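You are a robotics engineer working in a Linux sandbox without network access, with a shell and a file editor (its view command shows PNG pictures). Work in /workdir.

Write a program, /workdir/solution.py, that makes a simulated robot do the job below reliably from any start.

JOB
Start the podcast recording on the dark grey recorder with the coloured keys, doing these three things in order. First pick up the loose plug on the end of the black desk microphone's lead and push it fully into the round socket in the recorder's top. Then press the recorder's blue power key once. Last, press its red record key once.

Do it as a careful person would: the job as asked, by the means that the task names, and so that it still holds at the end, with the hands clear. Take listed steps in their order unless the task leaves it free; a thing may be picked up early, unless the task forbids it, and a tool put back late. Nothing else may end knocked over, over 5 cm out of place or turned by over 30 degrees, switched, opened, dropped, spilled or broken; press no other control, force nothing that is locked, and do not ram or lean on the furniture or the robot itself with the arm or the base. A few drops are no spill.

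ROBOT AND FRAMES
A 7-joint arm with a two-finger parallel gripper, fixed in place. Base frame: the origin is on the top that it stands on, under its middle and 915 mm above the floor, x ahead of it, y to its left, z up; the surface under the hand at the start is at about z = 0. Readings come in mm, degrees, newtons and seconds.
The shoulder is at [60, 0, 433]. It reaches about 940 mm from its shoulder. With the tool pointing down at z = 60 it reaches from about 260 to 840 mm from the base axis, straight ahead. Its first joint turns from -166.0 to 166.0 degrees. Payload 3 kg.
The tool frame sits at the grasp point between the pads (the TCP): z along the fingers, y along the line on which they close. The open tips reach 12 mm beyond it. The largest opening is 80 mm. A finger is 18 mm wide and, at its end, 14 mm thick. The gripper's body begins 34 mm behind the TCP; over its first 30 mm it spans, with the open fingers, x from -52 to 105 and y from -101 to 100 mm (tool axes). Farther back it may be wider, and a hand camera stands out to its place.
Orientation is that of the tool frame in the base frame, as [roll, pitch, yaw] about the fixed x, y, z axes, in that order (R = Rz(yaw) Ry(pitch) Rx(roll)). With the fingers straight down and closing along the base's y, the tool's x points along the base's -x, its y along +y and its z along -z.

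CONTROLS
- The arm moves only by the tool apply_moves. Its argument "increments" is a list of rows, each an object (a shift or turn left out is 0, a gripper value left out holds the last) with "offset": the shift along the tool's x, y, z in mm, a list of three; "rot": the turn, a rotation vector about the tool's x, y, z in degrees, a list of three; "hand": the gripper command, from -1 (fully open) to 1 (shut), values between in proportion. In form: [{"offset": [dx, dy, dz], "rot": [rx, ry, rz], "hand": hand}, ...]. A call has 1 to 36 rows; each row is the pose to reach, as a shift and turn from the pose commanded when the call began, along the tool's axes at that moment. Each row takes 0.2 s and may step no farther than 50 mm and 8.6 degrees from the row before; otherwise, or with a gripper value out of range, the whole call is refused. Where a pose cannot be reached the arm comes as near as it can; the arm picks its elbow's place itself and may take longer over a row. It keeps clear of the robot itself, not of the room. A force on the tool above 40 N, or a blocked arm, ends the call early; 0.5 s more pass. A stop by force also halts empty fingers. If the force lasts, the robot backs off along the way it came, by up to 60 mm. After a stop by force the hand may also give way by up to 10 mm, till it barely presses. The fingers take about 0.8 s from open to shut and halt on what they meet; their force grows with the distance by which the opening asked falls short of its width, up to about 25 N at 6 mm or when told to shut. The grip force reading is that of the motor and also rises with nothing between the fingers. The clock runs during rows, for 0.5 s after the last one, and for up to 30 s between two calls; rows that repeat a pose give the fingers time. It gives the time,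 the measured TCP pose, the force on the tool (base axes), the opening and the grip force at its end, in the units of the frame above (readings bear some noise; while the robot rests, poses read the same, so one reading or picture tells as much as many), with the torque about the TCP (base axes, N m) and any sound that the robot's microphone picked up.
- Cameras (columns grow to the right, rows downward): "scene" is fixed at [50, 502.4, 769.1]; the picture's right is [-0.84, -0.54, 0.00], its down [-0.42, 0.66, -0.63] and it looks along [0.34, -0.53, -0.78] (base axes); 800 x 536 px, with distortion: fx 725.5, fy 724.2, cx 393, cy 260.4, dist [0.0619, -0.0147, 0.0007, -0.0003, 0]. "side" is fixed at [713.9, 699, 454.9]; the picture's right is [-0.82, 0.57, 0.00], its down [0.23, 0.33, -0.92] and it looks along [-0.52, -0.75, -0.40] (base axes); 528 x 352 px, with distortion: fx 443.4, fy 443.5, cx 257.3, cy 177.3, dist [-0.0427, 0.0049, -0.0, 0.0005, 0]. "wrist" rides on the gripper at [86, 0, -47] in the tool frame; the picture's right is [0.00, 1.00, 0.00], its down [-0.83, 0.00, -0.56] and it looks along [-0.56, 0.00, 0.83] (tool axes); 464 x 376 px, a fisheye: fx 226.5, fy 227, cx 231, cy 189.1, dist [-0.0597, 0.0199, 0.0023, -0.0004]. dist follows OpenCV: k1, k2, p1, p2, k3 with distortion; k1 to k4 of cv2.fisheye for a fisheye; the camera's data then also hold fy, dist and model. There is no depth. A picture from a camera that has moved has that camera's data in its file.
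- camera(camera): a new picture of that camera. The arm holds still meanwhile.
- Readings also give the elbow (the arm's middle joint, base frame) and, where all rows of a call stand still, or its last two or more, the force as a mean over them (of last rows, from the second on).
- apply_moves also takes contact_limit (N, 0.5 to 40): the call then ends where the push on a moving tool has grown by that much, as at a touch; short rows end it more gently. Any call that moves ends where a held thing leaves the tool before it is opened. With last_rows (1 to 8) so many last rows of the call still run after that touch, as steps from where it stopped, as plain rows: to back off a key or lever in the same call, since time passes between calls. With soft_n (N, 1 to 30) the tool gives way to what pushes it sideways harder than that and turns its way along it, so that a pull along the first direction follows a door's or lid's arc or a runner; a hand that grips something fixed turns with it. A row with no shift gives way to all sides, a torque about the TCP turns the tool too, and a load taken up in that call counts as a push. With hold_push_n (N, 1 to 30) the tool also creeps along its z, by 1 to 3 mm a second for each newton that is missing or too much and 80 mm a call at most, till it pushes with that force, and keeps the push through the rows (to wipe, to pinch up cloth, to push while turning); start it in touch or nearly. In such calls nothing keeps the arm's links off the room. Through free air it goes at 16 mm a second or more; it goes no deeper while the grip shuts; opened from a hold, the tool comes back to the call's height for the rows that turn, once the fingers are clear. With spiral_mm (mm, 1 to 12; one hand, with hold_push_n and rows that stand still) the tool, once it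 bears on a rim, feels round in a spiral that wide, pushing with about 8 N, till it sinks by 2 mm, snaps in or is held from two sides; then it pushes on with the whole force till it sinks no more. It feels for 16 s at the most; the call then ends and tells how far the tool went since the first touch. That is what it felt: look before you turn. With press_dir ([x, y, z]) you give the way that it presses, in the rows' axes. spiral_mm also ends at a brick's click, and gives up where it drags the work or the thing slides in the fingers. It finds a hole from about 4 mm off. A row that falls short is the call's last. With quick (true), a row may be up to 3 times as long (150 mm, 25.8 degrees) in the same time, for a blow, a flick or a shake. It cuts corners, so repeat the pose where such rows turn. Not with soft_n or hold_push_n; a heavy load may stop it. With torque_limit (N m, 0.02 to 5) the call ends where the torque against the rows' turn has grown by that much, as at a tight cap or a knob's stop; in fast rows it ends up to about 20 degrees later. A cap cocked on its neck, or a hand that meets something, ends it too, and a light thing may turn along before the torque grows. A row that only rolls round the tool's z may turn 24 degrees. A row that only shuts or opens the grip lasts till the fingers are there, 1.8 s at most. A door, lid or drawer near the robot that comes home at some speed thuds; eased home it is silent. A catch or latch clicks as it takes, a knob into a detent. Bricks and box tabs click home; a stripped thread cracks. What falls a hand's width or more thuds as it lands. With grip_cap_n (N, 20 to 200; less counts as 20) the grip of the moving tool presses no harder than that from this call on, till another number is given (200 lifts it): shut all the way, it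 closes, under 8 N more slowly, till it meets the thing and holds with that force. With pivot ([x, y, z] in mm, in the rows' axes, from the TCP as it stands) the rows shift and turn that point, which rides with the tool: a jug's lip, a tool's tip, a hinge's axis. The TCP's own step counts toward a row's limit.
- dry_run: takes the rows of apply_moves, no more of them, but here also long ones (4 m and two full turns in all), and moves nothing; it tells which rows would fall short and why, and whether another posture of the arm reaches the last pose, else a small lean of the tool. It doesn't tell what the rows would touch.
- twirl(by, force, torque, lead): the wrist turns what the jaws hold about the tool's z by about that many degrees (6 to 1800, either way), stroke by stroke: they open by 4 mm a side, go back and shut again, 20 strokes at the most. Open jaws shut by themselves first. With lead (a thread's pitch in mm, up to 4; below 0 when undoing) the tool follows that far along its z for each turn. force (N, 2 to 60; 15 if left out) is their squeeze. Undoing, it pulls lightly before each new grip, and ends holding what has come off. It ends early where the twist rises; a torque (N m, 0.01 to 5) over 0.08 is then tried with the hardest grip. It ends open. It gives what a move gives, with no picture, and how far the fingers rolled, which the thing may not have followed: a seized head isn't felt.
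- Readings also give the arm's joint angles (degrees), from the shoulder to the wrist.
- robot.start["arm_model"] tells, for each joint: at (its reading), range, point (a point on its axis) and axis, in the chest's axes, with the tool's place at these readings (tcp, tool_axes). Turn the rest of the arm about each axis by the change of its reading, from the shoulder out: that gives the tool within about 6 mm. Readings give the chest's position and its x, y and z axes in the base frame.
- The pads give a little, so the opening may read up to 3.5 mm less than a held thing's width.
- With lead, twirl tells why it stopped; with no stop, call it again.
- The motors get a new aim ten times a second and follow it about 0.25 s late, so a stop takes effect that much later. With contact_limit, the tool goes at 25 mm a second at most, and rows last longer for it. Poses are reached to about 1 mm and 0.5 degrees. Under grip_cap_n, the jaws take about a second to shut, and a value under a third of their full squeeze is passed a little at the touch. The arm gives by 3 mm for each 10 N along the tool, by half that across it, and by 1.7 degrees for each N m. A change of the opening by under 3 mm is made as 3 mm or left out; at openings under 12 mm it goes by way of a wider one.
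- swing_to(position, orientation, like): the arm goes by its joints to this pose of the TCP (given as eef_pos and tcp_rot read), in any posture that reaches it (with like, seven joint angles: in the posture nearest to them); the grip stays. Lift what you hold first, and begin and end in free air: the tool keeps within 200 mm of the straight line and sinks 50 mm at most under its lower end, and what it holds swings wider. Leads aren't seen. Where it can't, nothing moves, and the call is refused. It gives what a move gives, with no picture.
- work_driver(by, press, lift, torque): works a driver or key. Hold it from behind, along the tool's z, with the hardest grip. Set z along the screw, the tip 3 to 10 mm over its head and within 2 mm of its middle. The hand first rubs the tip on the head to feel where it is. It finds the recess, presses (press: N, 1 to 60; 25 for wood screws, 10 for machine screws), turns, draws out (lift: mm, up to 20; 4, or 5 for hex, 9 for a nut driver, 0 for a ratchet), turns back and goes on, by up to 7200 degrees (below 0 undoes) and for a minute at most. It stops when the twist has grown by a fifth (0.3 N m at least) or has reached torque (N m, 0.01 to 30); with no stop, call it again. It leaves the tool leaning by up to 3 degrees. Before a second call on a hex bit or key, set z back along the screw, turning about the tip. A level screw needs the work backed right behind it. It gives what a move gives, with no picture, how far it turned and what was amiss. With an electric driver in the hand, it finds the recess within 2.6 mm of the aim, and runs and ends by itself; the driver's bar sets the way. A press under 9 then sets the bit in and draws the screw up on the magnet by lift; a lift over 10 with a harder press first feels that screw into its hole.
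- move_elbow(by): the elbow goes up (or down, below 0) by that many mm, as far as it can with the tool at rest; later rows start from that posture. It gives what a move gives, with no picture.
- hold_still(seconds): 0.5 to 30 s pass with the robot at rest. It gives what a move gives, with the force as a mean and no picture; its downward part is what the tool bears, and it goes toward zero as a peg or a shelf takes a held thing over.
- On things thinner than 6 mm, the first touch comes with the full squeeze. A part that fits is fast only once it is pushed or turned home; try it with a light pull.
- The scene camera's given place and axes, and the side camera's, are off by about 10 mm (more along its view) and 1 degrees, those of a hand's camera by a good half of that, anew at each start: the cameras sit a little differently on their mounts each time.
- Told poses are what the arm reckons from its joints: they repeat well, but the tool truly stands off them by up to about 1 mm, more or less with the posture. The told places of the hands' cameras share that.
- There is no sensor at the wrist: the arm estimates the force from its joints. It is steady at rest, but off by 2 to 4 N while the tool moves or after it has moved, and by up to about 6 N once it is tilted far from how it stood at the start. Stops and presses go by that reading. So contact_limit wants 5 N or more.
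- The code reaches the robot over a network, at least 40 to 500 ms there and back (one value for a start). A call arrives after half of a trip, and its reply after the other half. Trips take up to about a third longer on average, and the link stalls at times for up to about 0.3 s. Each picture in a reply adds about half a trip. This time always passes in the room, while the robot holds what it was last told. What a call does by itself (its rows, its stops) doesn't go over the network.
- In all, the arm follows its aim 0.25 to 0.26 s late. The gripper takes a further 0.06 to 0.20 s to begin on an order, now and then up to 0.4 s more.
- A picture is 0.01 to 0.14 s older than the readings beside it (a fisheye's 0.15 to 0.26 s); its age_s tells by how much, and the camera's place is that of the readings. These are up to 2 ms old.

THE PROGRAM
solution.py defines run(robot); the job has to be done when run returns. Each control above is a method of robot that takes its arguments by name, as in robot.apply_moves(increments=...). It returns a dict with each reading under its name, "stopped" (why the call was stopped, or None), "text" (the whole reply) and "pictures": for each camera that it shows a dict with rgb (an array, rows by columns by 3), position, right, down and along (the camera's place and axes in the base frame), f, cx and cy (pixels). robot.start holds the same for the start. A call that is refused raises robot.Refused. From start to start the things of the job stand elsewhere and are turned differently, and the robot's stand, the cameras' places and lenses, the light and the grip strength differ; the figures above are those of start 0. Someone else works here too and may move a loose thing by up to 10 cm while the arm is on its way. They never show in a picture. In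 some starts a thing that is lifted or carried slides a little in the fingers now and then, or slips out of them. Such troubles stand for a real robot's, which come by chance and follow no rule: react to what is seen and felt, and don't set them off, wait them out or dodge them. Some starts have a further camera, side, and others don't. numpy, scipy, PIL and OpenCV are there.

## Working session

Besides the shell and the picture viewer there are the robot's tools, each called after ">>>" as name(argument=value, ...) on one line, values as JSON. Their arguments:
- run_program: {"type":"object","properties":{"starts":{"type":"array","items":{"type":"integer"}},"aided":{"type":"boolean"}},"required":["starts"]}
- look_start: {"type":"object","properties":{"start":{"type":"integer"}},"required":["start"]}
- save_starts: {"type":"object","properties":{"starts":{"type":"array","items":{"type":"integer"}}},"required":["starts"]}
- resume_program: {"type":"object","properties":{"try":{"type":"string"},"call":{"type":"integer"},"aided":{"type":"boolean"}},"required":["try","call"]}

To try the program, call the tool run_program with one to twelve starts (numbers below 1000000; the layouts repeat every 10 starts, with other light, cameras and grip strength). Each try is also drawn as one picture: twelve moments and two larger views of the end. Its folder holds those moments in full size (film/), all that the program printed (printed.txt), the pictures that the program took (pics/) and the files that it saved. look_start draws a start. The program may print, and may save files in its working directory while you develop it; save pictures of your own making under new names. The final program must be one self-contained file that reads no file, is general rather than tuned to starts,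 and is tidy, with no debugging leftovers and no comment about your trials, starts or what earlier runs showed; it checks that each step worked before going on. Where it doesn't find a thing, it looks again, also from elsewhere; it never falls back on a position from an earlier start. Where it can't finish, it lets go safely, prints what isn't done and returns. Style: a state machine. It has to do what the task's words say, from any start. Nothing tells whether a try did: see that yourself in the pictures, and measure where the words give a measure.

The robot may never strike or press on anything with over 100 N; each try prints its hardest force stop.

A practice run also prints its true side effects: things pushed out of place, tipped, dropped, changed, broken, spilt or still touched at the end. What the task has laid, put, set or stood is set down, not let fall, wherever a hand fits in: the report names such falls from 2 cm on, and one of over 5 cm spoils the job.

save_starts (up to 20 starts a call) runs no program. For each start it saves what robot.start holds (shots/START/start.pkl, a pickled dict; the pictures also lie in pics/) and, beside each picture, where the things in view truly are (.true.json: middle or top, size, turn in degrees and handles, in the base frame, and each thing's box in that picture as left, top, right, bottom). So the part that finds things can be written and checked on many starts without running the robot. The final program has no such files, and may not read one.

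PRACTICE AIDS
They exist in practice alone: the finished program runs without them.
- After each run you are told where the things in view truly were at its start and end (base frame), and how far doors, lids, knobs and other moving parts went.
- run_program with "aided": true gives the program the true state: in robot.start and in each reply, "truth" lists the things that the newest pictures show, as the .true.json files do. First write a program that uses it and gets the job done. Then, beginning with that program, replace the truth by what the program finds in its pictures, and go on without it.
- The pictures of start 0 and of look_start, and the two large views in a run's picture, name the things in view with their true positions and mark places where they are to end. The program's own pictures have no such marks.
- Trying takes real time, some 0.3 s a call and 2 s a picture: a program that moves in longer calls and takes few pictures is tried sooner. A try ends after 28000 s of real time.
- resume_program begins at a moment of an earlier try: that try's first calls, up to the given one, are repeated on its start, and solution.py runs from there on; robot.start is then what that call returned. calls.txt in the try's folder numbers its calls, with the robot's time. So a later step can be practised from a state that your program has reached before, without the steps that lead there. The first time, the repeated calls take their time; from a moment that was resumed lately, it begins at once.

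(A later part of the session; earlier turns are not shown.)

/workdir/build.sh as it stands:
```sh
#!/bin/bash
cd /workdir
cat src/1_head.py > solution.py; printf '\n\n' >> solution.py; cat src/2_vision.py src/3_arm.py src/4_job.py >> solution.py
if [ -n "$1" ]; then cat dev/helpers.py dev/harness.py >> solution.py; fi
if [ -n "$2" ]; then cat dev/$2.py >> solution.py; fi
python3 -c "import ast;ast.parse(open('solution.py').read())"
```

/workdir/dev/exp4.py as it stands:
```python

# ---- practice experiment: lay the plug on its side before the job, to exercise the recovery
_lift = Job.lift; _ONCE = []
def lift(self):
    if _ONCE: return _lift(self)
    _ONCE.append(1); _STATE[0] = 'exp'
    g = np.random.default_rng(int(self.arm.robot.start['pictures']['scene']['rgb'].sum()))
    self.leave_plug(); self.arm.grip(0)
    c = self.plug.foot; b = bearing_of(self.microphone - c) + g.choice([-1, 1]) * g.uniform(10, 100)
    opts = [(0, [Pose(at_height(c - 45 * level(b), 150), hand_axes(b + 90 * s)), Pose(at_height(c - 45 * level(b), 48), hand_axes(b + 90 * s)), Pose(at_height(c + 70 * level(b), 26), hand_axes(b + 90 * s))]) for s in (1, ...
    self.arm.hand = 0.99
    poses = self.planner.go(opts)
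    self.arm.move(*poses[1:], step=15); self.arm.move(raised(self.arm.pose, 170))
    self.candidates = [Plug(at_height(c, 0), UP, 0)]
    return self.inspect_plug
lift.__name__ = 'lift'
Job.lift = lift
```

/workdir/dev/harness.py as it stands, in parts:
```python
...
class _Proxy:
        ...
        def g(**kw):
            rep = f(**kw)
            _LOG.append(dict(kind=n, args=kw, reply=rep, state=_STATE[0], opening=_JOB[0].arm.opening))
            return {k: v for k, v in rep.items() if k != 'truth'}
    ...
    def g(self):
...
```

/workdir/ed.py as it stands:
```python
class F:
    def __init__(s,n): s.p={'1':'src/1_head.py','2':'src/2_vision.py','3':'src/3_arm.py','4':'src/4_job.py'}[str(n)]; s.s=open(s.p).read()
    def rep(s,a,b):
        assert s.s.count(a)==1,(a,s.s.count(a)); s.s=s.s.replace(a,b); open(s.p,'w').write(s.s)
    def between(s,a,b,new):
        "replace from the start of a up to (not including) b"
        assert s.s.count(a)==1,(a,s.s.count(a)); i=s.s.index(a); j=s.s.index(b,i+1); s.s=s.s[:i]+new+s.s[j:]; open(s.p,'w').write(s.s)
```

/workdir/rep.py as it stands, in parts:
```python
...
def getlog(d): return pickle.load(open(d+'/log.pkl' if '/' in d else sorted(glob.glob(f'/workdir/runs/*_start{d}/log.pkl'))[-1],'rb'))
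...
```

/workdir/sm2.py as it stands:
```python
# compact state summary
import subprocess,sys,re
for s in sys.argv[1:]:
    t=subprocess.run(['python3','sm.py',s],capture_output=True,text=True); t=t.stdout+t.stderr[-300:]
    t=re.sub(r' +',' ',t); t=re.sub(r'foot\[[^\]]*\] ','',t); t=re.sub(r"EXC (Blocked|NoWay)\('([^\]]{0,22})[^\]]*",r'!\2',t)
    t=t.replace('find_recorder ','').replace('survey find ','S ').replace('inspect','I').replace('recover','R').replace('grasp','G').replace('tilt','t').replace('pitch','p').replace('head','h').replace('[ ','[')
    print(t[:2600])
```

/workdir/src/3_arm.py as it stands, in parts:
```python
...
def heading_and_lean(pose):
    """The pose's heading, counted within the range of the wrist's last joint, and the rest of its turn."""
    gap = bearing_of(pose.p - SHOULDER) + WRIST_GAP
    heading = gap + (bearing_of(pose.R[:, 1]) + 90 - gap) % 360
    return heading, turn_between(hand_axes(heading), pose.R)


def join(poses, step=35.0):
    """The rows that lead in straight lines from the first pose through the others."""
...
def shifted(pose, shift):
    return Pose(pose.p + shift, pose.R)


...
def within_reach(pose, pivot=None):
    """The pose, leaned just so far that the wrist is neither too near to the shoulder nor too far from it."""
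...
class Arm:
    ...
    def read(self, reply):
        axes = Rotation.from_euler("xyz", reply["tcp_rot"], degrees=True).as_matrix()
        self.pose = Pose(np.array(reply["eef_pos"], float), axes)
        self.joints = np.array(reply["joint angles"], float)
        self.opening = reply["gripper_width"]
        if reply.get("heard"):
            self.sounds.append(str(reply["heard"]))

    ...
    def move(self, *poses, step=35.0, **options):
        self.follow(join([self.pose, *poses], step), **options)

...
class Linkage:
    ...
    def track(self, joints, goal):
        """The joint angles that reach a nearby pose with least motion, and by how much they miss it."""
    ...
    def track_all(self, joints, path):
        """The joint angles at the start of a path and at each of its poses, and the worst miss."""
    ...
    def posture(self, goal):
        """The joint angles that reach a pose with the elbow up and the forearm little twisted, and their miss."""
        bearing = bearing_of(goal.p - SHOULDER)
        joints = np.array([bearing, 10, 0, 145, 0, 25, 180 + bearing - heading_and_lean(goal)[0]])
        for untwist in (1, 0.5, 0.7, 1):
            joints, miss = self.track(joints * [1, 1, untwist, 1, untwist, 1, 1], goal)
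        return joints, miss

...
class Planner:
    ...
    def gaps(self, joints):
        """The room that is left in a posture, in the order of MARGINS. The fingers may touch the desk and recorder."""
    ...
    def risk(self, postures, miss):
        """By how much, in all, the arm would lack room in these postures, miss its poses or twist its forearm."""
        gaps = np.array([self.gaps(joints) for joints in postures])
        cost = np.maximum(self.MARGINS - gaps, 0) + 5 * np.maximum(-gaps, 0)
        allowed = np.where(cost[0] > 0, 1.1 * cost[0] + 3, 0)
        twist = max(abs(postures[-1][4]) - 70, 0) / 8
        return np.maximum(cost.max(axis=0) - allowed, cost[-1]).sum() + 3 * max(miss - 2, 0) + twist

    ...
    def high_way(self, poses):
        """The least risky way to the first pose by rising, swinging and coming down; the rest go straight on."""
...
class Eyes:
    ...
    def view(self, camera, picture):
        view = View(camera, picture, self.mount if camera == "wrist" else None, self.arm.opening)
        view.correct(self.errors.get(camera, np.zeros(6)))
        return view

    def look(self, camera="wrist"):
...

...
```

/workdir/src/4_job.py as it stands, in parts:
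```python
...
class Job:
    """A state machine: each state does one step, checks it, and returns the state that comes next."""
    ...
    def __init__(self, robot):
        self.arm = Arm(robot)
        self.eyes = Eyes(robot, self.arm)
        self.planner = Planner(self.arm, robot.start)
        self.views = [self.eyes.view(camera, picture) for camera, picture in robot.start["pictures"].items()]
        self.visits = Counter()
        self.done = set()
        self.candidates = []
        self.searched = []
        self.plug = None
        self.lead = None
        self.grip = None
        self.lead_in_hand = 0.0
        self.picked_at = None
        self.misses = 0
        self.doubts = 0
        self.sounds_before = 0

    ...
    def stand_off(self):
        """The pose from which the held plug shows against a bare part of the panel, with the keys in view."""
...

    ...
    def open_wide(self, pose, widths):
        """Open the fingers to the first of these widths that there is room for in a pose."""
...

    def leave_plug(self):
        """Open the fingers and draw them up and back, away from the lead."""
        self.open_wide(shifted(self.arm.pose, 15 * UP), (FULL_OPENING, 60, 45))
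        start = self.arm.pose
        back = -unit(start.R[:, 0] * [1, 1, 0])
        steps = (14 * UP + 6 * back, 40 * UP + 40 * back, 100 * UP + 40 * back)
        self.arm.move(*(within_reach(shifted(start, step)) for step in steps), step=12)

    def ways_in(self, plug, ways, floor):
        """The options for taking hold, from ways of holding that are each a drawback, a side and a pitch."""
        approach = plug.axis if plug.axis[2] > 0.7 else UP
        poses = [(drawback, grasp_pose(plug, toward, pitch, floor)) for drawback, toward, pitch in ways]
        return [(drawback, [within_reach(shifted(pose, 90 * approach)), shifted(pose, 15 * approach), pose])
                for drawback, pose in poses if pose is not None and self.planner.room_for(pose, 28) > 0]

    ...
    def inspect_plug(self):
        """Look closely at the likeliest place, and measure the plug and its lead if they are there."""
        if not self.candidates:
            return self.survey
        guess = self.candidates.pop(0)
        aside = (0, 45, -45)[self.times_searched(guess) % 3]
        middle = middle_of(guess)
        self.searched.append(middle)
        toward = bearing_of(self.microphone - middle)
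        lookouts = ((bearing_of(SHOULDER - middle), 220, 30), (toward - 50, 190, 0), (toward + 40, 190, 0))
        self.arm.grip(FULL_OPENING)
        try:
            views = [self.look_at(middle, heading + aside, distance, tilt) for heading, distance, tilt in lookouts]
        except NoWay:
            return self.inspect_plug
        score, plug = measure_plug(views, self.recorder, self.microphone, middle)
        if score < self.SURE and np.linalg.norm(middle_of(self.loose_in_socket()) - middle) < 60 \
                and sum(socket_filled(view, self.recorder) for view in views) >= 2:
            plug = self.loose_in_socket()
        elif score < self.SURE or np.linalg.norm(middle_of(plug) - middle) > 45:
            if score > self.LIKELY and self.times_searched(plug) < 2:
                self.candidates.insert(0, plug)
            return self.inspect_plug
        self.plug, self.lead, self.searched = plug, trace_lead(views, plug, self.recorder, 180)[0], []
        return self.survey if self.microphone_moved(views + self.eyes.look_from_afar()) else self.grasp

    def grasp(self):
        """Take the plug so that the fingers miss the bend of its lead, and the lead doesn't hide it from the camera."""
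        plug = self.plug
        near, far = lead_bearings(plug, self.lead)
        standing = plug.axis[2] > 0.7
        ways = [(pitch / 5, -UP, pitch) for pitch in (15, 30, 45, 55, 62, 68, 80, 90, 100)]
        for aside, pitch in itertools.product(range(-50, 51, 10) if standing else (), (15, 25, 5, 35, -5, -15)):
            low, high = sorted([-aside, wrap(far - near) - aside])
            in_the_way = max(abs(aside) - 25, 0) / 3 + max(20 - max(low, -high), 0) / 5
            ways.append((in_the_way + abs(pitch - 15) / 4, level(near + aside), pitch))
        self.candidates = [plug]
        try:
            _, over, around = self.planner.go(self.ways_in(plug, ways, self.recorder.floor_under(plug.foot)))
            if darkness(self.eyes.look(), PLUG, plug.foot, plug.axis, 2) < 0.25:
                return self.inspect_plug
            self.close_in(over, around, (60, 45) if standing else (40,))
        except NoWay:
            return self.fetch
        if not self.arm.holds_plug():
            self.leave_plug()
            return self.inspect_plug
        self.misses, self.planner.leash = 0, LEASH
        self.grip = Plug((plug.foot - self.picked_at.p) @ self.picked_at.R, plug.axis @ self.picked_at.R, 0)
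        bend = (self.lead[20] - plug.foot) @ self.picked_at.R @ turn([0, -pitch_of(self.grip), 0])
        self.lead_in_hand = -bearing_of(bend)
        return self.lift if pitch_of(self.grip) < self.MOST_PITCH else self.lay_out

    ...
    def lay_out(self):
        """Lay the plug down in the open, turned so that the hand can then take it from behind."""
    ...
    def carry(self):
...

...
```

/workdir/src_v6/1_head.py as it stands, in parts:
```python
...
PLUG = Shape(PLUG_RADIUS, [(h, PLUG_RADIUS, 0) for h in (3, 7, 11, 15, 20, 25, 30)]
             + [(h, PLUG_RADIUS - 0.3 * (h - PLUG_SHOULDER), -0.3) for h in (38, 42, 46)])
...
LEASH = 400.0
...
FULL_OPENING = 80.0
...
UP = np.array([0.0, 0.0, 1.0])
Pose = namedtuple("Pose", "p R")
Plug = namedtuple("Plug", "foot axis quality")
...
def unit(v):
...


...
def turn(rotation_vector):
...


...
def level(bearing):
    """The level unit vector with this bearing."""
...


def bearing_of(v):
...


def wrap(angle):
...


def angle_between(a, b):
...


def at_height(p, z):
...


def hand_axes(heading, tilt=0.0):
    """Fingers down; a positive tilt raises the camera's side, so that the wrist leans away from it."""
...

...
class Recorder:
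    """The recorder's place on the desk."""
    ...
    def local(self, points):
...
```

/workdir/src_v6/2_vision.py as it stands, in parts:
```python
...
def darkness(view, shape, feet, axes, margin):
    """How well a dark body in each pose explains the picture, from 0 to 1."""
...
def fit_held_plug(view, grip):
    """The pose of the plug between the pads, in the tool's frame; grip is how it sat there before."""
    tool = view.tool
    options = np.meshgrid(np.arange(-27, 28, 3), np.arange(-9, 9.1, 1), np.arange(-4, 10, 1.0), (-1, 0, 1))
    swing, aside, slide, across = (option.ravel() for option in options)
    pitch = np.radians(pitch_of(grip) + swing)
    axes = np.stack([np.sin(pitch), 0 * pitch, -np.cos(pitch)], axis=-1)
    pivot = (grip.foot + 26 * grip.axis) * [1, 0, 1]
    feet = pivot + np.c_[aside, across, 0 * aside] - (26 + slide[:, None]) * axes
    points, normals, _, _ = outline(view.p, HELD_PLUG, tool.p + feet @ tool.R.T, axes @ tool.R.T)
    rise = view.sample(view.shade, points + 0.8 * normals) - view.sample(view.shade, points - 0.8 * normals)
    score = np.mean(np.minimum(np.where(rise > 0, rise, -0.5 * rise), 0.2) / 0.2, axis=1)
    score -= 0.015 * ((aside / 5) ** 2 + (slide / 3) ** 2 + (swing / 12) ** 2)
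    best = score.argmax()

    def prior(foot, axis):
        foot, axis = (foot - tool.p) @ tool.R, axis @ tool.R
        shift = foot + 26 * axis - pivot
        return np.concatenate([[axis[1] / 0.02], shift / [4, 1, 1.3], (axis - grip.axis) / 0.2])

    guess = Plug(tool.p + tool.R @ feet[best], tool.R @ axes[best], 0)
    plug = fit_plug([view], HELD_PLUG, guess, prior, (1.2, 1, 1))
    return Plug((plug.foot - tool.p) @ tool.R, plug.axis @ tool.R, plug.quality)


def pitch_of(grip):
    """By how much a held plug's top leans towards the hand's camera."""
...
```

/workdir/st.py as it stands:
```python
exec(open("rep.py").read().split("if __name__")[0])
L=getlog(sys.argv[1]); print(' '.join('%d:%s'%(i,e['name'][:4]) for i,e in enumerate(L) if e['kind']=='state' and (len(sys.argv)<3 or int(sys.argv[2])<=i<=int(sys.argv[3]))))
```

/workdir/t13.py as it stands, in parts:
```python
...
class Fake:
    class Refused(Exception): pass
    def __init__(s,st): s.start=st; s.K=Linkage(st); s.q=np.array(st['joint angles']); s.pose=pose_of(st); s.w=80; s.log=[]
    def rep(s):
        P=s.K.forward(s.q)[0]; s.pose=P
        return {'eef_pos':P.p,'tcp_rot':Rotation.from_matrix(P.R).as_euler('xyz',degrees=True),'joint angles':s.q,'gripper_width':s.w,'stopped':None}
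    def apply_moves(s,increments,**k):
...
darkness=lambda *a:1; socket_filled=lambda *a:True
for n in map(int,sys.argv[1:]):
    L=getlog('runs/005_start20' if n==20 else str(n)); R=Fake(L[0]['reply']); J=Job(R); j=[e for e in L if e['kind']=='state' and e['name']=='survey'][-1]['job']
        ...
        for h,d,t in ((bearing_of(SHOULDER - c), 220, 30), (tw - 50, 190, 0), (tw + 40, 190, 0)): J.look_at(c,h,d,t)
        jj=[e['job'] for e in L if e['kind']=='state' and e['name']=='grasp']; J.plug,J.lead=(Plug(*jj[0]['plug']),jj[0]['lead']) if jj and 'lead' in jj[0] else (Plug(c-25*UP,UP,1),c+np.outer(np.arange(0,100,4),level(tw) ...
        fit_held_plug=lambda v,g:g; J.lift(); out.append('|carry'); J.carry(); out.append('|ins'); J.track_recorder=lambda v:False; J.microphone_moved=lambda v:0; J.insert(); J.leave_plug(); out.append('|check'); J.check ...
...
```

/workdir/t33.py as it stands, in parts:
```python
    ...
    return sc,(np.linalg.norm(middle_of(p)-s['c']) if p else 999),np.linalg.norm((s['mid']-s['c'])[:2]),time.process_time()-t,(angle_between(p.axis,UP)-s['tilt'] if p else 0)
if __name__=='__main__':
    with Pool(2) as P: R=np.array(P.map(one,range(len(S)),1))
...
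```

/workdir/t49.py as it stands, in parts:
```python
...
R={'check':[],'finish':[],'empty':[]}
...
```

View /workdir/view/a.png

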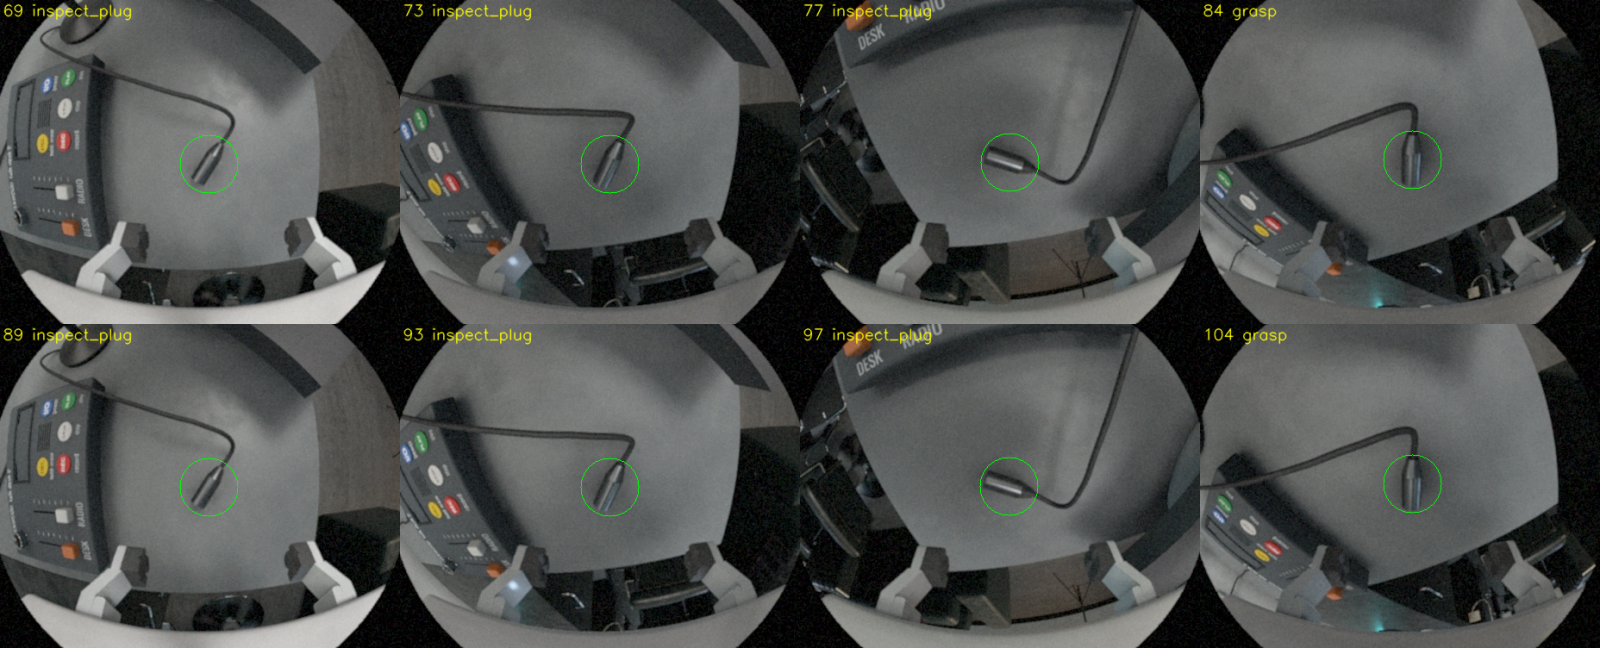

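```bash
cd /workdir && cat > e.py <<'EOF'
from ed import F
v=F(2)
v.rep('''    """The pose of the plug between the pads, in the tool's frame; grip is how it sat there before."""
    tool = view.tool
''','''    """The pose of the plug between the pads, in the tool's frame; grip is how it sat there before.

    A plug that leans far towards the camera shows end on and can't be measured.
    """
    if pitch_of(grip) > 40:
        return grip
    tool = view.tool
''')
j=F(4)
j.between('''        """Open the fingers and draw them up and back, away from the lead."""''','''    def ways_in''','''        """Open the fingers and draw them up and back, turning them upright so that no lead stays lying on them."""
        self.open_wide(shifted(self.arm.pose, 15 * UP), (FULL_OPENING, 60, 45))
        start = self.arm.pose
        back = -unit(start.R[:, 0] * [1, 1, 0])
        tilt = 90 - angle_between(start.R[:, 0], UP)
        clear = start.p + max(40, 1.2 * tilt) * back
        upright = start.R @ turn([0, min(20 - tilt, 0), 0])
        poses = (shifted(start, 14 * UP + 6 * back), Pose(clear + 40 * UP, start.R), Pose(clear + 50 * UP, upright),
                 Pose(clear + 100 * UP, upright))
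        self.arm.move(*map(within_reach, poses), step=12)

''')
j.rep('''        self.plug, self.lead, self.searched = plug, trace_lead''','''        self.confirmed = self.plug is not None and np.linalg.norm(plug.foot - self.plug.foot) < 3
        self.plug, self.lead, self.searched = plug, trace_lead''')
j.rep('''            if darkness(self.eyes.look(), PLUG''','''            if not self.confirmed and darkness(self.eyes.look(), PLUG''')
j.rep('''        self.lead = None
''','''        self.confirmed = False
        self.lead = None
''')
s=open('dev/exp4.py').read()
a=s.index('    c = self.plug.foot'); b=s.index('    self.arm.hand = 0.99')
s=s[:a]+'''    c = self.plug.foot; opts = []; want = g.choice([-1, 1]) * g.uniform(10, 100)
    for d, h in itertools.product(range(-120, 121, 15), (90, -90, 60, -60, 120, -120)):
        b = bearing_of(self.microphone - c) + d; A = hand_axes(b + h)
        opts.append((abs(d - want) / 10 + abs(abs(h) - 90) / 10, [within_reach(Pose(at_height(c + r * level(b), z), A)) for r, z in ((-45, 150), (-45, 48), (70, 26))]))
'''+s[b:]
open('dev/exp4.py','w').write(s)
EOF
python3 e.py; ./build.sh dev exp4; python3 t51.py 0 40 | tail -3 | cut -c1-200
```

```text
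30 (430, -180, 180) [[ 104 -263] a-41] grasp90 lay_out [[ -60 -180] a-69] grasp80 insert EXC after insert NoWay('a pose is out of reach') 1s
35 (380, -330, 135) [[ 114 -163] a-40] grasp90 lay_out [[ -62 -227] a25] grasp80 insert EXC after insert NoWay('a pose is out of reach') 1s
Counter({(True, 0): 28, 'grasp68': 27, 'grasp80': 8, (True, 1): 7, 'x': 5, (False, 1): 3, (False, 0): 2})
```

>>> run_program(starts=[131,136,132,134,137], aided=true)

```text
start 131: the program ran to its end; ended at 217 s after 120 calls; force stops 1, the hardest at 40 N; side effects: none; picture: runs/023_start131/film.png
truly, at the start (base frame, mm): microphone plug middle [255.0, 250.0, 26.0], turned -165.0 degrees; podcast recorder middle [502.0, 106.0, 30.0], turned -135.0 degrees; recorder power key middle [422.0, 52.0, 44.0], slid to -0.0 (shut 0.0, open 2.0); record key middle [449.0, 138.0, 44.0], slid to -0.0 (shut 0.0, open 2.0); radio fader middle [490.0, 182.0, 51.0], slid to 0.0 (shut 0.0, open 70.0); desk fader middle [522.0, 214.0, 51.0], slid to 0.0 (shut 0.0, open 70.0); foam windscreen middle [315.0, -39.0, 212.0], turned -135.0 degrees; erase key middle [479.0, 108.0, 44.0], slid to -0.0 (shut 0.0, open 2.0); stop key middle [421.0, 110.0, 44.0], slid to -0.0 (shut 0.0, open 2.0); play key middle [392.0, 81.0, 44.0], slid to -0.0 (shut 0.0, open 2.0); desk microphone middle [315.0, -39.0, 108.0], turned -135.0 degrees; desk microphone cord middle [315.0, 75.0, 23.0]; lid middle [601.0, -205.0, 210.0], turned -135.0 degrees
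truly, at the end (base frame, mm): microphone plug middle [605.0, 131.0, 70.0], turned -148.0 degrees; podcast recorder middle [502.0, 106.0, 30.0], turned -135.0 degrees; recorder power key middle [422.0, 52.0, 44.0], slid to -0.0 (shut 0.0, open 2.0); record key middle [449.0, 138.0, 44.0], slid to -0.0 (shut 0.0, open 2.0); radio fader middle [490.0, 182.0, 51.0], slid to 0.0 (shut 0.0, open 70.0); stop key middle [421.0, 110.0, 44.0], slid to -0.0 (shut 0.0, open 2.0); erase key middle [479.0, 108.0, 44.0], slid to -0.0 (shut 0.0, open 2.0); play key middle [392.0, 81.0, 44.0], slid to -0.0 (shut 0.0, open 2.0); desk fader middle [522.0, 214.0, 51.0], slid to 0.0 (shut 0.0, open 70.0); desk microphone cord middle [488.0, 27.0, 54.0]; foam windscreen middle [315.0, -39.0, 212.0], turned -135.0 degrees; desk microphone middle [315.0, -39.0, 108.0], turned -135.0 degrees; lid middle [601.0, -205.0, 210.0], turned -135.0 degrees; podcast recorder cord middle [679.0, -67.0, 20.0]; water bottle middle [601.0, -205.0, 107.0], turned -135.0 degrees; bench disinfectant jar lid middle [502.0, -290.0, 256.0], turned -135.0 degrees
truly, parts that move: recorder power key slides from 0 (shut) to 2 (open) mm: -0 at the start, -0 to -0 on the way, -0 at the end; record key slides from 0 (shut) to 2 (open) mm: -0 at the start, -0 to -0 on the way, -0 at the end; radio fader slides from 0 (shut) to 70 (open) mm: 0 at the start, 0 to 0 on the way, 0 at the end; desk fader slides from 0 (shut) to 70 (open) mm: 0 at the start, 0 to 0 on the way, 0 at the end; erase key slides from 0 (shut) to 2 (open) mm: -0 at the start, -0 to -0 on the way, -0 at the end; stop key slides from 0 (shut) to 2 (open) mm: -0 at the start, -0 to -0 on the way, -0 at the end; play key slides from 0 (shut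) to 2 (open) mm: -0 at the start, -0 to -0 on the way, -0 at the end; green spray bottle trigger turns from 0 (shut) to 20 (open) degrees: -0 at the start, -0 to -0 on the way, -0 at the end
Interrupted in lift: stopped in row 15: the force on the tool passed its limit at 40 N (the readings are from after the stop); the commanded pose is now the measured one
The microphone is plugged in, and the power key and the record key have each been pressed once.

start 136: the program ran to its end; ended at 1289 s after 621 calls; force stops 0; side effects: none; picture: runs/023_start136/film.png
truly, at the start (base frame, mm): microphone plug middle [336.0, 211.0, 25.0], turned 69.0 degrees; podcast recorder middle [431.0, 35.0, 30.0], turned -135.0 degrees; recorder power key middle [351.0, -19.0, 44.0], slid to -0.0 (shut 0.0, open 2.0); record key middle [378.0, 67.0, 44.0], slid to -0.0 (shut 0.0, open 2.0); desk fader middle [451.0, 143.0, 51.0], slid to 0.0 (shut 0.0, open 70.0); radio fader middle [419.0, 111.0, 51.0], slid to 0.0 (shut 0.0, open 70.0); erase key middle [408.0, 37.0, 44.0], slid to -0.0 (shut 0.0, open 2.0); stop key middle [350.0, 39.0, 44.0], slid to -0.0 (shut 0.0, open 2.0); desk microphone cord middle [341.0, 17.0, 52.0]
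truly, at the end (base frame, mm): microphone plug middle [199.0, 180.0, 10.0], turned 114.0 degrees; podcast recorder middle [431.0, 35.0, 30.0], turned -135.0 degrees; recorder power key middle [351.0, -19.0, 44.0], slid to -0.0 (shut 0.0, open 2.0); record key middle [378.0, 67.0, 44.0], slid to -0.0 (shut 0.0, open 2.0); desk microphone cord middle [260.0, 6.0, 38.0]; stop key middle [350.0, 39.0, 44.0], slid to -0.0 (shut 0.0, open 2.0); play key middle [322.0, 11.0, 44.0], slid to -0.0 (shut 0.0, open 2.0); radio fader middle [419.0, 111.0, 51.0], slid to 0.0 (shut 0.0, open 70.0); desk fader middle [451.0, 143.0, 51.0], slid to 0.0 (shut 0.0, open 70.0); erase key middle [408.0, 37.0, 44.0], slid to -0.0 (shut 0.0, open 2.0); foam windscreen middle [244.0, -110.0, 212.0], turned -135.0 degrees; desk microphone middle [244.0, -110.0, 108.0], turned -135.0 degrees; cutting comb middle [152.0, -223.0, 2.0], turned -45.0 degrees
truly, parts that move: recorder power key slides from 0 (shut) to 2 (open) mm: -0 at the start, -0 to -0 on the way, -0 at the end; record key slides from 0 (shut) to 2 (open) mm: -0 at the start, -0 to -0 on the way, -0 at the end; desk fader slides from 0 (shut) to 70 (open) mm: 0 at the start, 0 to 0 on the way, 0 at the end; radio fader slides from 0 (shut) to 70 (open) mm: 0 at the start, 0 to 0 on the way, 0 at the end; erase key slides from 0 (shut) to 2 (open) mm: -0 at the start, -0 to -0 on the way, -0 at the end; stop key slides from 0 (shut) to 2 (open) mm: -0 at the start, -0 to -0 on the way, -0 at the end; play key slides from 0 (shut) to 2 (open) mm: -0 at the start, -0 to -0 on the way, -0 at the end; green spray bottle trigger turns from 0 (shut) to 20 (open) degrees: -0 at the start, -0 to -0 on the way, -0 at the end
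Interrupted in lay_out: there is no free way
Interrupted in lay_out: there is no free way
Interrupted in lay_out: there is no free way
Interrupted in lay_out: there is no free way
Interrupted in lay_out: there is no free way
Interrupted in lay_out: there is no free way
Interrupted in lay_out: there is no free way
Interrupted in lay_out: there is no free way
Interrupted in lay_out: there is no free way
Interrupted in lay_out: there is no free way
Interrupted in lay_out: there is no free way
Interrupted in lay_out: there is no free way
Interrupted in lay_out: there is no free way
Interrupted in lay_out: there is no free way
Not done: plug in the microphone, press the power key, press the record key.

start 132: the program ran to its end; ended at 263 s after 122 calls; force stops 0; side effects: none; picture: runs/023_start132/film.png
truly, at the start (base frame, mm): microphone plug middle [252.0, 213.0, 25.0], turned 45.0 degrees; podcast recorder middle [467.0, 141.0, 30.0], turned -135.0 degrees; recorder power key middle [387.0, 87.0, 44.0], slid to -0.0 (shut 0.0, open 2.0); record key middle [414.0, 173.0, 44.0], slid to -0.0 (shut 0.0, open 2.0); foam windscreen middle [279.0, -4.0, 212.0], turned -135.0 degrees; bench disinfectant jar lid middle [467.0, -255.0, 256.0], turned -135.0 degrees; desk microphone middle [279.0, -4.0, 108.0], turned -135.0 degrees; shop pomade tin middle [481.0, -212.0, 491.0], turned -135.0 degrees; shop pomade tin lid middle [481.0, -212.0, 500.0], turned -135.0 degrees; green spray bottle trigger middle [107.0, -215.0, 190.0], turned to -0.0 degrees (shut 0.0, open 20.0); lid middle [566.0, -170.0, 210.0], turned -135.0 degrees; neck brush middle [194.0, -230.0, 65.0], turned -135.0 degrees; styling gel jar pump middle [363.0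, -356.0, 162.0], slid to -0.0 (shut 0.0, open 14.0); bench disinfectant jar middle [467.0, -255.0, 118.0], turned -135.0 degrees; glass middle [329.0, -202.0, 46.0], turned -135.0 degrees; desk microphone cord middle [350.0, 87.0, 45.0]
truly, at the end (base frame, mm): microphone plug middle [568.0, 164.0, 71.0], turned -98.0 degrees; podcast recorder middle [467.0, 141.0, 30.0], turned -135.0 degrees; recorder power key middle [387.0, 87.0, 44.0], slid to -0.0 (shut 0.0, open 2.0); record key middle [414.0, 173.0, 44.0], slid to -0.0 (shut 0.0, open 2.0); radio fader middle [455.0, 217.0, 51.0], slid to 0.0 (shut 0.0, open 70.0); erase key middle [443.0, 144.0, 44.0], slid to -0.0 (shut 0.0, open 2.0); stop key middle [385.0, 145.0, 44.0], slid to -0.0 (shut 0.0, open 2.0); play key middle [357.0, 117.0, 44.0], slid to -0.0 (shut 0.0, open 2.0); desk fader middle [487.0, 249.0, 51.0], slid to 0.0 (shut 0.0, open 70.0); foam windscreen middle [279.0, -4.0, 212.0], turned -135.0 degrees; desk microphone cord middle [467.0, 42.0, 51.0]; desk microphone middle [279.0, -4.0, 108.0], turned -135.0 degrees; lid middle [566.0, -170.0, 210.0], turned -135.0 degrees; podcast recorder cord middle [643.0, -31.0, 20.0]; water bottle middle [566.0, -170.0, 107.0], turned -135.0 degrees; tool cabinet top drawer middle [273.0, 144.0, -150.0], slid to 0.0 (shut 0.0, open 430.0)
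truly, parts that move: recorder power key slides from 0 (shut) to 2 (open) mm: -0 at the start, -0 to -0 on the way, -0 at the end; record key slides from 0 (shut) to 2 (open) mm: -0 at the start, -0 to -0 on the way, -0 at the end; green spray bottle trigger turns from 0 (shut) to 20 (open) degrees: -0 at the start, -0 to -0 on the way, -0 at the end; styling gel jar pump slides from 0 (shut) to 14 (open) mm: -0 at the start, -0 to -0 on the way, -0 at the end; radio fader slides from 0 (shut) to 70 (open) mm: 0 at the start, 0 to 0 on the way, 0 at the end; stop key slides from 0 (shut) to 2 (open) mm: -0 at the start, -0 to -0 on the way, -0 at the end; play key slides from 0 (shut) to 2 (open) mm: -0 at the start, -0 to -0 on the way, -0 at the end; erase key slides from 0 (shut) to 2 (open) mm: -0 at the start, -0 to -0 on the way, -0 at the end
The microphone is plugged in, and the power key and the record key have each been pressed once.

start 134: the program ran to its end; ended at 337 s after 173 calls; force stops 0; side effects: none; picture: runs/023_start134/film.png
truly, at the start (base frame, mm): microphone plug middle [288.0, 227.0, 25.0], turned 51.0 degrees; podcast recorder middle [502.0, 106.0, 30.0], turned -135.0 degrees; recorder power key middle [422.0, 52.0, 44.0], slid to -0.0 (shut 0.0, open 2.0); record key middle [449.0, 138.0, 44.0], slid to -0.0 (shut 0.0, open 2.0); radio fader middle [490.0, 182.0, 51.0], slid to 0.0 (shut 0.0, open 70.0); desk fader middle [522.0, 214.0, 51.0], slid to 0.0 (shut 0.0, open 70.0); foam windscreen middle [315.0, -39.0, 212.0], turned -135.0 degrees; stop key middle [421.0, 110.0, 44.0], slid to -0.0 (shut 0.0, open 2.0); erase key middle [479.0, 108.0, 44.0], slid to -0.0 (shut 0.0, open 2.0); play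 key middle [392.0, 81.0, 44.0], slid to -0.0 (shut 0.0, open 2.0); desk microphone cord middle [371.0, 76.0, 44.0]; desk microphone middle [315.0, -39.0, 108.0], turned -135.0 degrees
truly, at the end (base frame, mm): microphone plug middle [602.0, 129.0, 71.0], turned -89.0 degrees; podcast recorder middle [503.0, 98.0, 30.0], turned -131.0 degrees; recorder power key middle [427.0, 39.0, 44.0], slid to -0.0 (shut 0.0, open 2.0); record key middle [448.0, 127.0, 44.0], slid to -0.0 (shut 0.0, open 2.0); radio fader middle [486.0, 173.0, 51.0], slid to 0.0 (shut 0.0, open 70.0); erase key middle [480.0, 99.0, 44.0], slid to -0.0 (shut 0.0, open 2.0); stop key middle [422.0, 97.0, 44.0], slid to -0.0 (shut 0.0, open 2.0); play key middle [395.0, 67.0, 44.0], slid to -0.0 (shut 0.0, open 2.0); desk microphone cord middle [495.0, 25.0, 57.0]; desk fader middle [516.0, 207.0, 51.0], slid to 0.0 (shut 0.0, open 70.0); foam windscreen middle [315.0, -38.0, 212.0], turned -134.0 degrees; desk microphone middle [315.0, -38.0, 108.0], turned -134.0 degrees; lid middle [601.0, -205.0, 210.0], turned -135.0 degrees; podcast recorder cord middle [685.0, -68.0, 19.0]; water bottle middle [601.0, -205.0, 107.0], turned -135.0 degrees; podcast recorder plug middle [769.0, -133.0, 130.0], turned -135.0 degrees
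truly, parts that move: recorder power key slides from 0 (shut) to 2 (open) mm: -0 at the start, -0 to -0 on the way, -0 at the end; record key slides from 0 (shut) to 2 (open) mm: -0 at the start, -0 to -0 on the way, -0 at the end; radio fader slides from 0 (shut) to 70 (open) mm: 0 at the start, 0 to 0 on the way, 0 at the end; desk fader slides from 0 (shut) to 70 (open) mm: 0 at the start, 0 to 0 on the way, 0 at the end; stop key slides from 0 (shut) to 2 (open) mm: -0 at the start, -0 to -0 on the way, -0 at the end; erase key slides from 0 (shut) to 2 (open) mm: -0 at the start, -0 to -0 on the way, -0 at the end; play key slides from 0 (shut) to 2 (open) mm: -0 at the start, -0 to -0 on the way, -0 at the end; mirror light switch turns from -8 (shut) to 8 (open) degrees: 8 at the start, 8 to 8 on the way, 8 at the end
Interrupted in carry: there is no free way
Interrupted in carry: there is no free way
The microphone is plugged in, and the power key and the record key have each been pressed once.

start 137: the program ran to its end; ended at 257 s after 131 calls; force stops 0; side effects: none; picture: runs/023_start137/film.png
truly, at the start (base frame, mm): microphone plug middle [240.0, 165.0, 25.0], turned -167.0 degrees; podcast recorder middle [431.0, 35.0, 30.0], turned -135.0 degrees; recorder power key middle [351.0, -19.0, 44.0], slid to -0.0 (shut 0.0, open 2.0); record key middle [378.0, 67.0, 44.0], slid to -0.0 (shut 0.0, open 2.0); foam windscreen middle [244.0, -110.0, 212.0], turned -135.0 degrees; lid middle [530.0, -276.0, 210.0], turned -135.0 degrees; bench disinfectant jar lid middle [431.0, -361.0, 256.0], turned -135.0 degrees; desk microphone middle [244.0, -110.0, 108.0], turned -135.0 degrees; water bottle middle [530.0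, -276.0, 107.0], turned -135.0 degrees; bench disinfectant jar middle [431.0, -361.0, 118.0], turned -135.0 degrees; play key middle [322.0, 11.0, 44.0], slid to -0.0 (shut 0.0, open 2.0); erase key middle [408.0, 37.0, 44.0], slid to -0.0 (shut 0.0, open 2.0); stop key middle [350.0, 39.0, 44.0], slid to -0.0 (shut 0.0, open 2.0); desk microphone cord middle [277.0, -6.0, 23.0]; podcast recorder plug middle [699.0, -204.0, 130.0], turned -135.0 degrees; glass middle [293.0, -308.0, 46.0], turned -135.0 degrees
truly, at the end (base frame, mm): microphone plug middle [534.0, 60.0, 70.0], turned -140.0 degrees; podcast recorder middle [431.0, 35.0, 30.0], turned -135.0 degrees; recorder power key middle [351.0, -19.0, 44.0], slid to -0.0 (shut 0.0, open 2.0); record key middle [378.0, 67.0, 44.0], slid to -0.0 (shut 0.0, open 2.0); radio fader middle [419.0, 111.0, 51.0], slid to 0.0 (shut 0.0, open 70.0); erase key middle [408.0, 37.0, 44.0], slid to -0.0 (shut 0.0, open 2.0); stop key middle [350.0, 39.0, 44.0], slid to -0.0 (shut 0.0, open 2.0); desk microphone cord middle [391.0, -42.0, 58.0]; play key middle [322.0, 11.0, 44.0], slid to -0.0 (shut 0.0, open 2.0); desk fader middle [451.0, 143.0, 51.0], slid to 0.0 (shut 0.0, open 70.0); foam windscreen middle [244.0, -110.0, 212.0], turned -135.0 degrees; desk microphone middle [244.0, -110.0, 108.0], turned -135.0 degrees; lid middle [530.0, -276.0, 210.0], turned -135.0 degrees; podcast recorder cord middle [608.0, -137.0, 20.0]; water bottle middle [530.0, -276.0, 107.0], turned -135.0 degrees; podcast recorder plug middle [699.0, -204.0, 130.0], turned -135.0 degrees
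truly, parts that move: recorder power key slides from 0 (shut) to 2 (open) mm: -0 at the start, -0 to -0 on the way, -0 at the end; record key slides from 0 (shut) to 2 (open) mm: -0 at the start, -0 to -0 on the way, -0 at the end; play key slides from 0 (shut) to 2 (open) mm: -0 at the start, -0 to -0 on the way, -0 at the end; erase key slides from 0 (shut) to 2 (open) mm: -0 at the start, -0 to -0 on the way, -0 at the end; stop key slides from 0 (shut) to 2 (open) mm: -0 at the start, -0 to -0 on the way, -0 at the end; radio fader slides from 0 (shut) to 70 (open) mm: 0 at the start, 0 to 0 on the way, 0 at the end; desk fader slides from 0 (shut) to 70 (open) mm: 0 at the start, 0 to 0 on the way, 0 at the end; mirror light switch turns from -8 (shut) to 8 (open) degrees: 8 at the start, 8 to 8 on the way, 8 at the end
The microphone is plugged in, and the power key and the record key have each been pressed once.
```

```bash
cd /workdir && python3 sm2.py 131 132 134 137 | cut -c1-1100;  python3 sm2.py 136 | cut -c1-900; python3 st.py 134; python3 st.py 136 0 260; python3 st.py 132
```

```text
131 survey find{14s} I[q0.88 at[73 -277 26] t4/5 err[-0.5 1.1 -0.5]] G[p15 h-21] R[at[62 -262 20] t64] survey find{11s} I[q0.90 at[62 -261 20] t64/62 err[-0.3 0.4 -0.2]] G[p62 h-40] lift[p62 q0.00 err[-0.8 -0.7 -0.3] t64/62] carry aim[p62 q0.00 err[-0.7 -0.7 -0.3] t61/62] insert[z45 t1 snap] release check power[click] check record[click] check finish

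132 survey find{16s} I[q0.96 at[101 -202 25] t0/1 err[0.3 0. -0.4]] G[p-5 h-175] I I[q0.91 at[83 -121 26] t12/11 err[-0.1 0.7 0.1]] G[p5 h-128] lift[p0 q0.78 err[1. 0.6 -1.1] t9/10] carry aim[p2 q0.96 err[1.6 -0.2 -0.8] t2/2] insert[z45 t1 snap] release check power[click] check record[click] check finish

134 survey find{16s} I[q0.93 at[65 -237 25] t0/1 err[-0.4 0. 0.1]] G[p5 h-177] I I[q0.94 at[43 -154 22] t54/53 err[-0.5 -0.4 0.7]] G[p30 h-148] lift[p27 q0.81 err[-2.4 -0.5 -1.1] t54/50] carry[!there is no free way')] R[at[60 -144 102] t54] carry[!there is no free way')] R[at[60 -144 133] t54] set_down survey find{14s} I[q0.84 at[42 -161 19] t66/64 err[-0.1 -0.4 -0.2]] G[p68 h-143] lift[p68 q0.00 err[-0.2 0.1 0.9] t65/64] carry aim[p68 q0.00 err[-1.1 -0.1 -0. ] t69/68] insert[z45 t3 snap] release check power[click] check record[click] check finish

137 survey find{14s} I[q0.90 at[42 -227 25] t0/2 err[-0.7 -0.9 0.2]] G[p25 h-38] I I[q0.89 at[8 -184 26] t12/12 err[-0.8 -0.2 -0. ]] G[p15 h-51] lift[p7 q0.81 err[-3.1 -0.3 1. ] t9/7] carry aim[p16 q0.68 err[-1.1 -0. 1.5] t16/16] insert[z45 t1 snap] release check power check power[click] check record[click] check finish

136 survey find{13s} I[q0.86 at[-58 -192 25] t0/1 err[0.4 0. -1.4]] G[p5 h112] I I[q0.98 at[24 -267 15] t77/76 err[-0.5 -0.7 -0.2]] G fetch lay_out[!there is no free way')] R[at[24 -266 16] t74] set_down survey find{12s} I[q0.95 at[36 -264 10] t90/90 err[-0.6 -0.4 -1. ]] G fetch lay_out[!there is no free way')] R[at[36 -264 10] t90] set_down survey find{13s} I[q0.94 at[50 -265 10] t90/90 err[0.1 0.1 -0.7]] G fetch lay_out[!there is no free way')] R[at[49 -265 10] t90] set_down survey find{11s} I[q0.94 at[62 -265 10] t90/90 err[-0.7 0.1 -1.1]] G fetch lay_out[!there is no free way')] R[at[62 -265 10] t90] set_down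 survey find{10s} I[q0.93 at[62 -266 10] t90/89 err[-1.1 -0.2 -0.9]] G fetch lay_out[!there is no free way')] R[at[62 -266 10] t90] set_down survey find{10s} I[q0.95 at[62 -266 10] t90/90 err[-1.1 -0.2 -0.8]] G fetch lay_out[!there is no free way')] R[at[62 -266 10] t90] set_down

2:find 17:surv 18:find 32:insp 42:gras 63:insp 78:insp 88:gras 91:lift 92:carr 95:reco 96:carr 99:reco 103:set_ 119:surv 120:find 134:insp 144:gras 147:lift 151:carr 156:aim 160:inse 164:rele 169:chec 178:pres 185:chec 192:pres 199:chec 202:fini
2:find 17:surv 18:find 32:insp 42:gras 63:insp 78:insp 79:gras 88:fetc 89:lay_ 91:reco 95:set_ 110:surv 111:find 125:insp 126:gras 135:fetc 136:lay_ 138:reco 142:set_ 157:surv 158:find 172:insp 173:gras 182:fetc 183:lay_ 185:reco 189:set_ 204:surv 205:find 219:insp 220:gras 230:fetc 231:lay_ 233:reco 237:set_ 252:surv 253:find
2:find 17:surv 18:find 32:insp 42:gras 63:insp 78:insp 88:gras 91:lift 95:carr 98:aim 102:inse 105:rele 110:chec 117:pres 124:chec 131:pres 138:chec 141:fini
```

```bash
cd /workdir && python3 tl.py 134 86 104 | cut -c1-120; cat > t54.py <<'EOF'
exec(open("t13.py").read().split("for n in map")[0])
def at(run,i):
    L=getlog(run); j=L[i]['job']; R=Fake(L[0]['reply']); J=Job(R)
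    r=[e['reply'] for e in L[:i+1] if 'reply' in e and 'eef_pos' in e['reply']][-1]; R.q=np.array(r['joint angles']); J.arm.read(R.rep()); J.arm.opening=r['gripper_width']; J.arm.hand=1
    J.planner.desk=J.planner.recorder=Recorder(*j['rec'][1:]); J.planner.microphone=j['mic']; J.plug=Plug(*j['plug']); J.lead=j['lead']; J.picked_at=Pose(*j['picked_at']); J.grip=Plug(*j['grip']); J.lead_in_hand=j['lead_in_hand']
    return J,L
if __name__=='__main__':
    J,L=at('134',91); rec=J.recorder; print('lih',J.lead_in_hand,'robot',rec.local(np.zeros(3)),'h0',heading_and_lean(J.arm.pose)[0]-rec.yaw,'h1',heading_and_lean(J.stand_off())[0]-rec.yaw)
    def gs(options):
        for d,poses in options[:9:4]:
            P,miss=J.planner.linkage.track_all(J.arm.joints,join([J.arm.pose,*poses])); print(d,round(J.planner.risk(P,miss)),round(miss),np.min([J.planner.gaps(q) for q in P],axis=0).round(),P[-1].round(), J.planner.high_way(poses)[0])
        raise SystemExit
    J.planner.go_straight=gs
    try: J.carry()
    except SystemExit: pass
    J,L=at('136',88); rec=J.recorder; print('robot',rec.local(np.zeros(3)),'picked',rec.local(J.picked_at.p),'lead',rec.local(J.lead[::5]).round()[:,:2].tolist()); J.planner.leash=LEASH+15-4*np.linalg.norm(J.lead-J.picked_at.p,axis=1).argmin(); print(J.planner.leash)
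    def ch(options,wf):
        r=[([round(wf([p])[0]) for p in o[1]],round(o[0]),rec.local(o[1][1].p).round()[:2].tolist(),round(wrap(heading_and_lean(o[1][1])[0]-rec.yaw))) for o in options]; r.sort(key=lambda x:sum(x[0]))
        for x in r[:6]: print(x)
        raise SystemExit
    J.planner.choose=ch; J.lay_out()
EOF
python3 t54.py
```

```text
86 ap grasp 147s [  39 -158   27] h-148 [  0 -23] w26 F2   plug[  43 -154   22] t54
87 ap grasp 149s [  39 -158   27] h-148 [  0 -23] w18 F2   plug[  44 -154   22] t54
89 ap lift 151s [  55 -147   77] h-148 [  0 -23] w18 F1   plug[  60 -144   72] t54
93 ap recov 155s [  55 -147   77] h-148 [  0 -23] w18 F1   
94 ap recov 157s [  55 -148  107] h-148 [  0 -23] w18 F2   plug[  60 -144  102] t54
97 ap recov 160s [  55 -148  107] h-148 [  0 -23] w18 F2   
98 ap recov 162s [  55 -148  138] h-148 [  0 -23] w18 F1   plug[  60 -144  133] t54
100 ap set_d 168s [  54 -148   27] h-148 [  0 -23] w18 F2  stopped in row 20: the force on the tool plug[  60 -145   22]
101 ap set_d 169s [  54 -148   27] h-148 [  0 -23] w80 F0   plug[  57 -148   21] t60
102 ap set_d 173s [  89 -127  127] h-148 [  0 -23] w80 F1   plug[  57 -152   19] t66
104 ap surve 174s [  89 -127  170] h-148 [  0 -23] w80 F0   
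lih -68.70624622154455 robot [ 428.8 -281.1    0. ] h0 211.65524191933275 h1 430.0
0.0 9126 3043 [ 72.  55.  49. 117.  66.  25.  76.  52.] [ 111.  -86. -107.  125.  -96.   74.  -59.] 58.75112003924319
11.0 878 293 [ 72.  55.  49. 117.  94.   8. 109.  54.] [-11.  33.  14. 131. -25.  19. -90.] 507.94218090944184
22.0 282 74 [ 72.  55.  49. 117. 105.  -8. 134.  51.] [   6.   31.    1.  132.   -2.   17. -107.] 106.6548805938925
robot [ 329.  -280.7    0. ] picked [  71.2 -186.9   54.9] lead [[49.0, -270.0], [66.0, -270.0], [71.0, -259.0], [68.0, -241.0], [67.0, -222.0], [69.0, -202.0], [73.0, -183.0], [76.0, -164.0], [83.0, -146.0], [89.0, -128.0]]
299.0
([185, 37, 35], 2, [61.0, -219.0], 84)
([11, 181, 181], -2, [61.0, -169.0], 84)
([23, 191, 190], -8, [7.0, -171.0], 54)
([3, 220, 181], -4, [67.0, -171.0], 54)
([230, 181, 62], 0, [56.0, -170.0], 114)
([383, 62, 48], 2, [51.0, -173.0], 144)
```

```bash
cd /workdir && cat > t55.py <<'EOF'
__name__='x'; exec(open("t54.py").read())
J,L=at('134',91); rec=J.recorder
def gs(options):
    d,poses=options[0]; q=J.arm.joints; print(q)
    for p in join([J.arm.pose,*poses])[:24:2]:
        q,m=J.planner.linkage.track(q,p); h,l=heading_and_lean(p); print(rec.local(p.p).round(),round(h-rec.yaw),l.round()[:2],q.round(),round(m))
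    raise SystemExit
J.planner.go_straight=gs
try: J.carry()
except SystemExit: pass
J,L=at('136',78); rec=J.recorder; J.arm.hand=-1
ways=[(p/5,-UP,p) for p in (55,68,80,90,100)]
for d,poses in J.ways_in(J.plug,ways,0):
    K=J.planner.linkage; print(d*5,round(J.planner.high_way(poses)[0]),[(J.planner.gaps(K.posture(p)[0]).round()[[0,3,4]].tolist(),round(K.posture(p)[1])) for p in poses[::2]],K.posture(poses[-1])[0].round())
EOF
python3 t55.py
```

```text
[  40.3   27.1   -7.3  148.5  -30.7   24.2 -193.3]
[  54. -148.  110.] 212 [ -0. -18.] [  37.   20.   -6.  153.  -29.   23. -197.] 0
[  54. -148.  176.] 212 [-0. -9.] [  29.    4.    1.  161.  -18.   22. -207.] 51
[  55. -148.  242.] 212 [0. 0.] [  48.  -13.  -21.  166.  -10.   26. -207.] 237
[  49. -136.  242.] 224 [0. 0.] [  79.  -17.  -57.  163.  -30.   29. -207.] 248
[  42. -123.  242.] 236 [0. 0.] [  99.  -38.  -83.  158.  -59.   45. -207.] 130
[  36. -111.  242.] 248 [0. 0.] [ 103.  -61.  -87.  154.  -74.   65. -207.] 213
[ 33. -98. 240.] 260 [0. 0.] [ 104.  -79.  -88.  152.  -83.   81. -207.] 400
[ 29. -85. 239.] 272 [0. 0.] [ 104.  -88.  -88.  151.  -87.   89. -207.] 629
[ 26. -71. 237.] 284 [0. 0.] [ 104.  -91.  -88.  149.  -89.   92. -207.] 867
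[ 25. -58. 233.] 297 [0. 0.] [ 103.  -92.  -89.  148.  -90.   92. -207.] 1111
[ 24. -44. 229.] 309 [0. 0.] [ 103.  -92.  -89.  147.  -90.   92. -207.] 1353
[ 23. -31. 225.] 321 [0. 0.] [ 102.  -91.  -90.  145.  -90.   90. -207.] 1595
```

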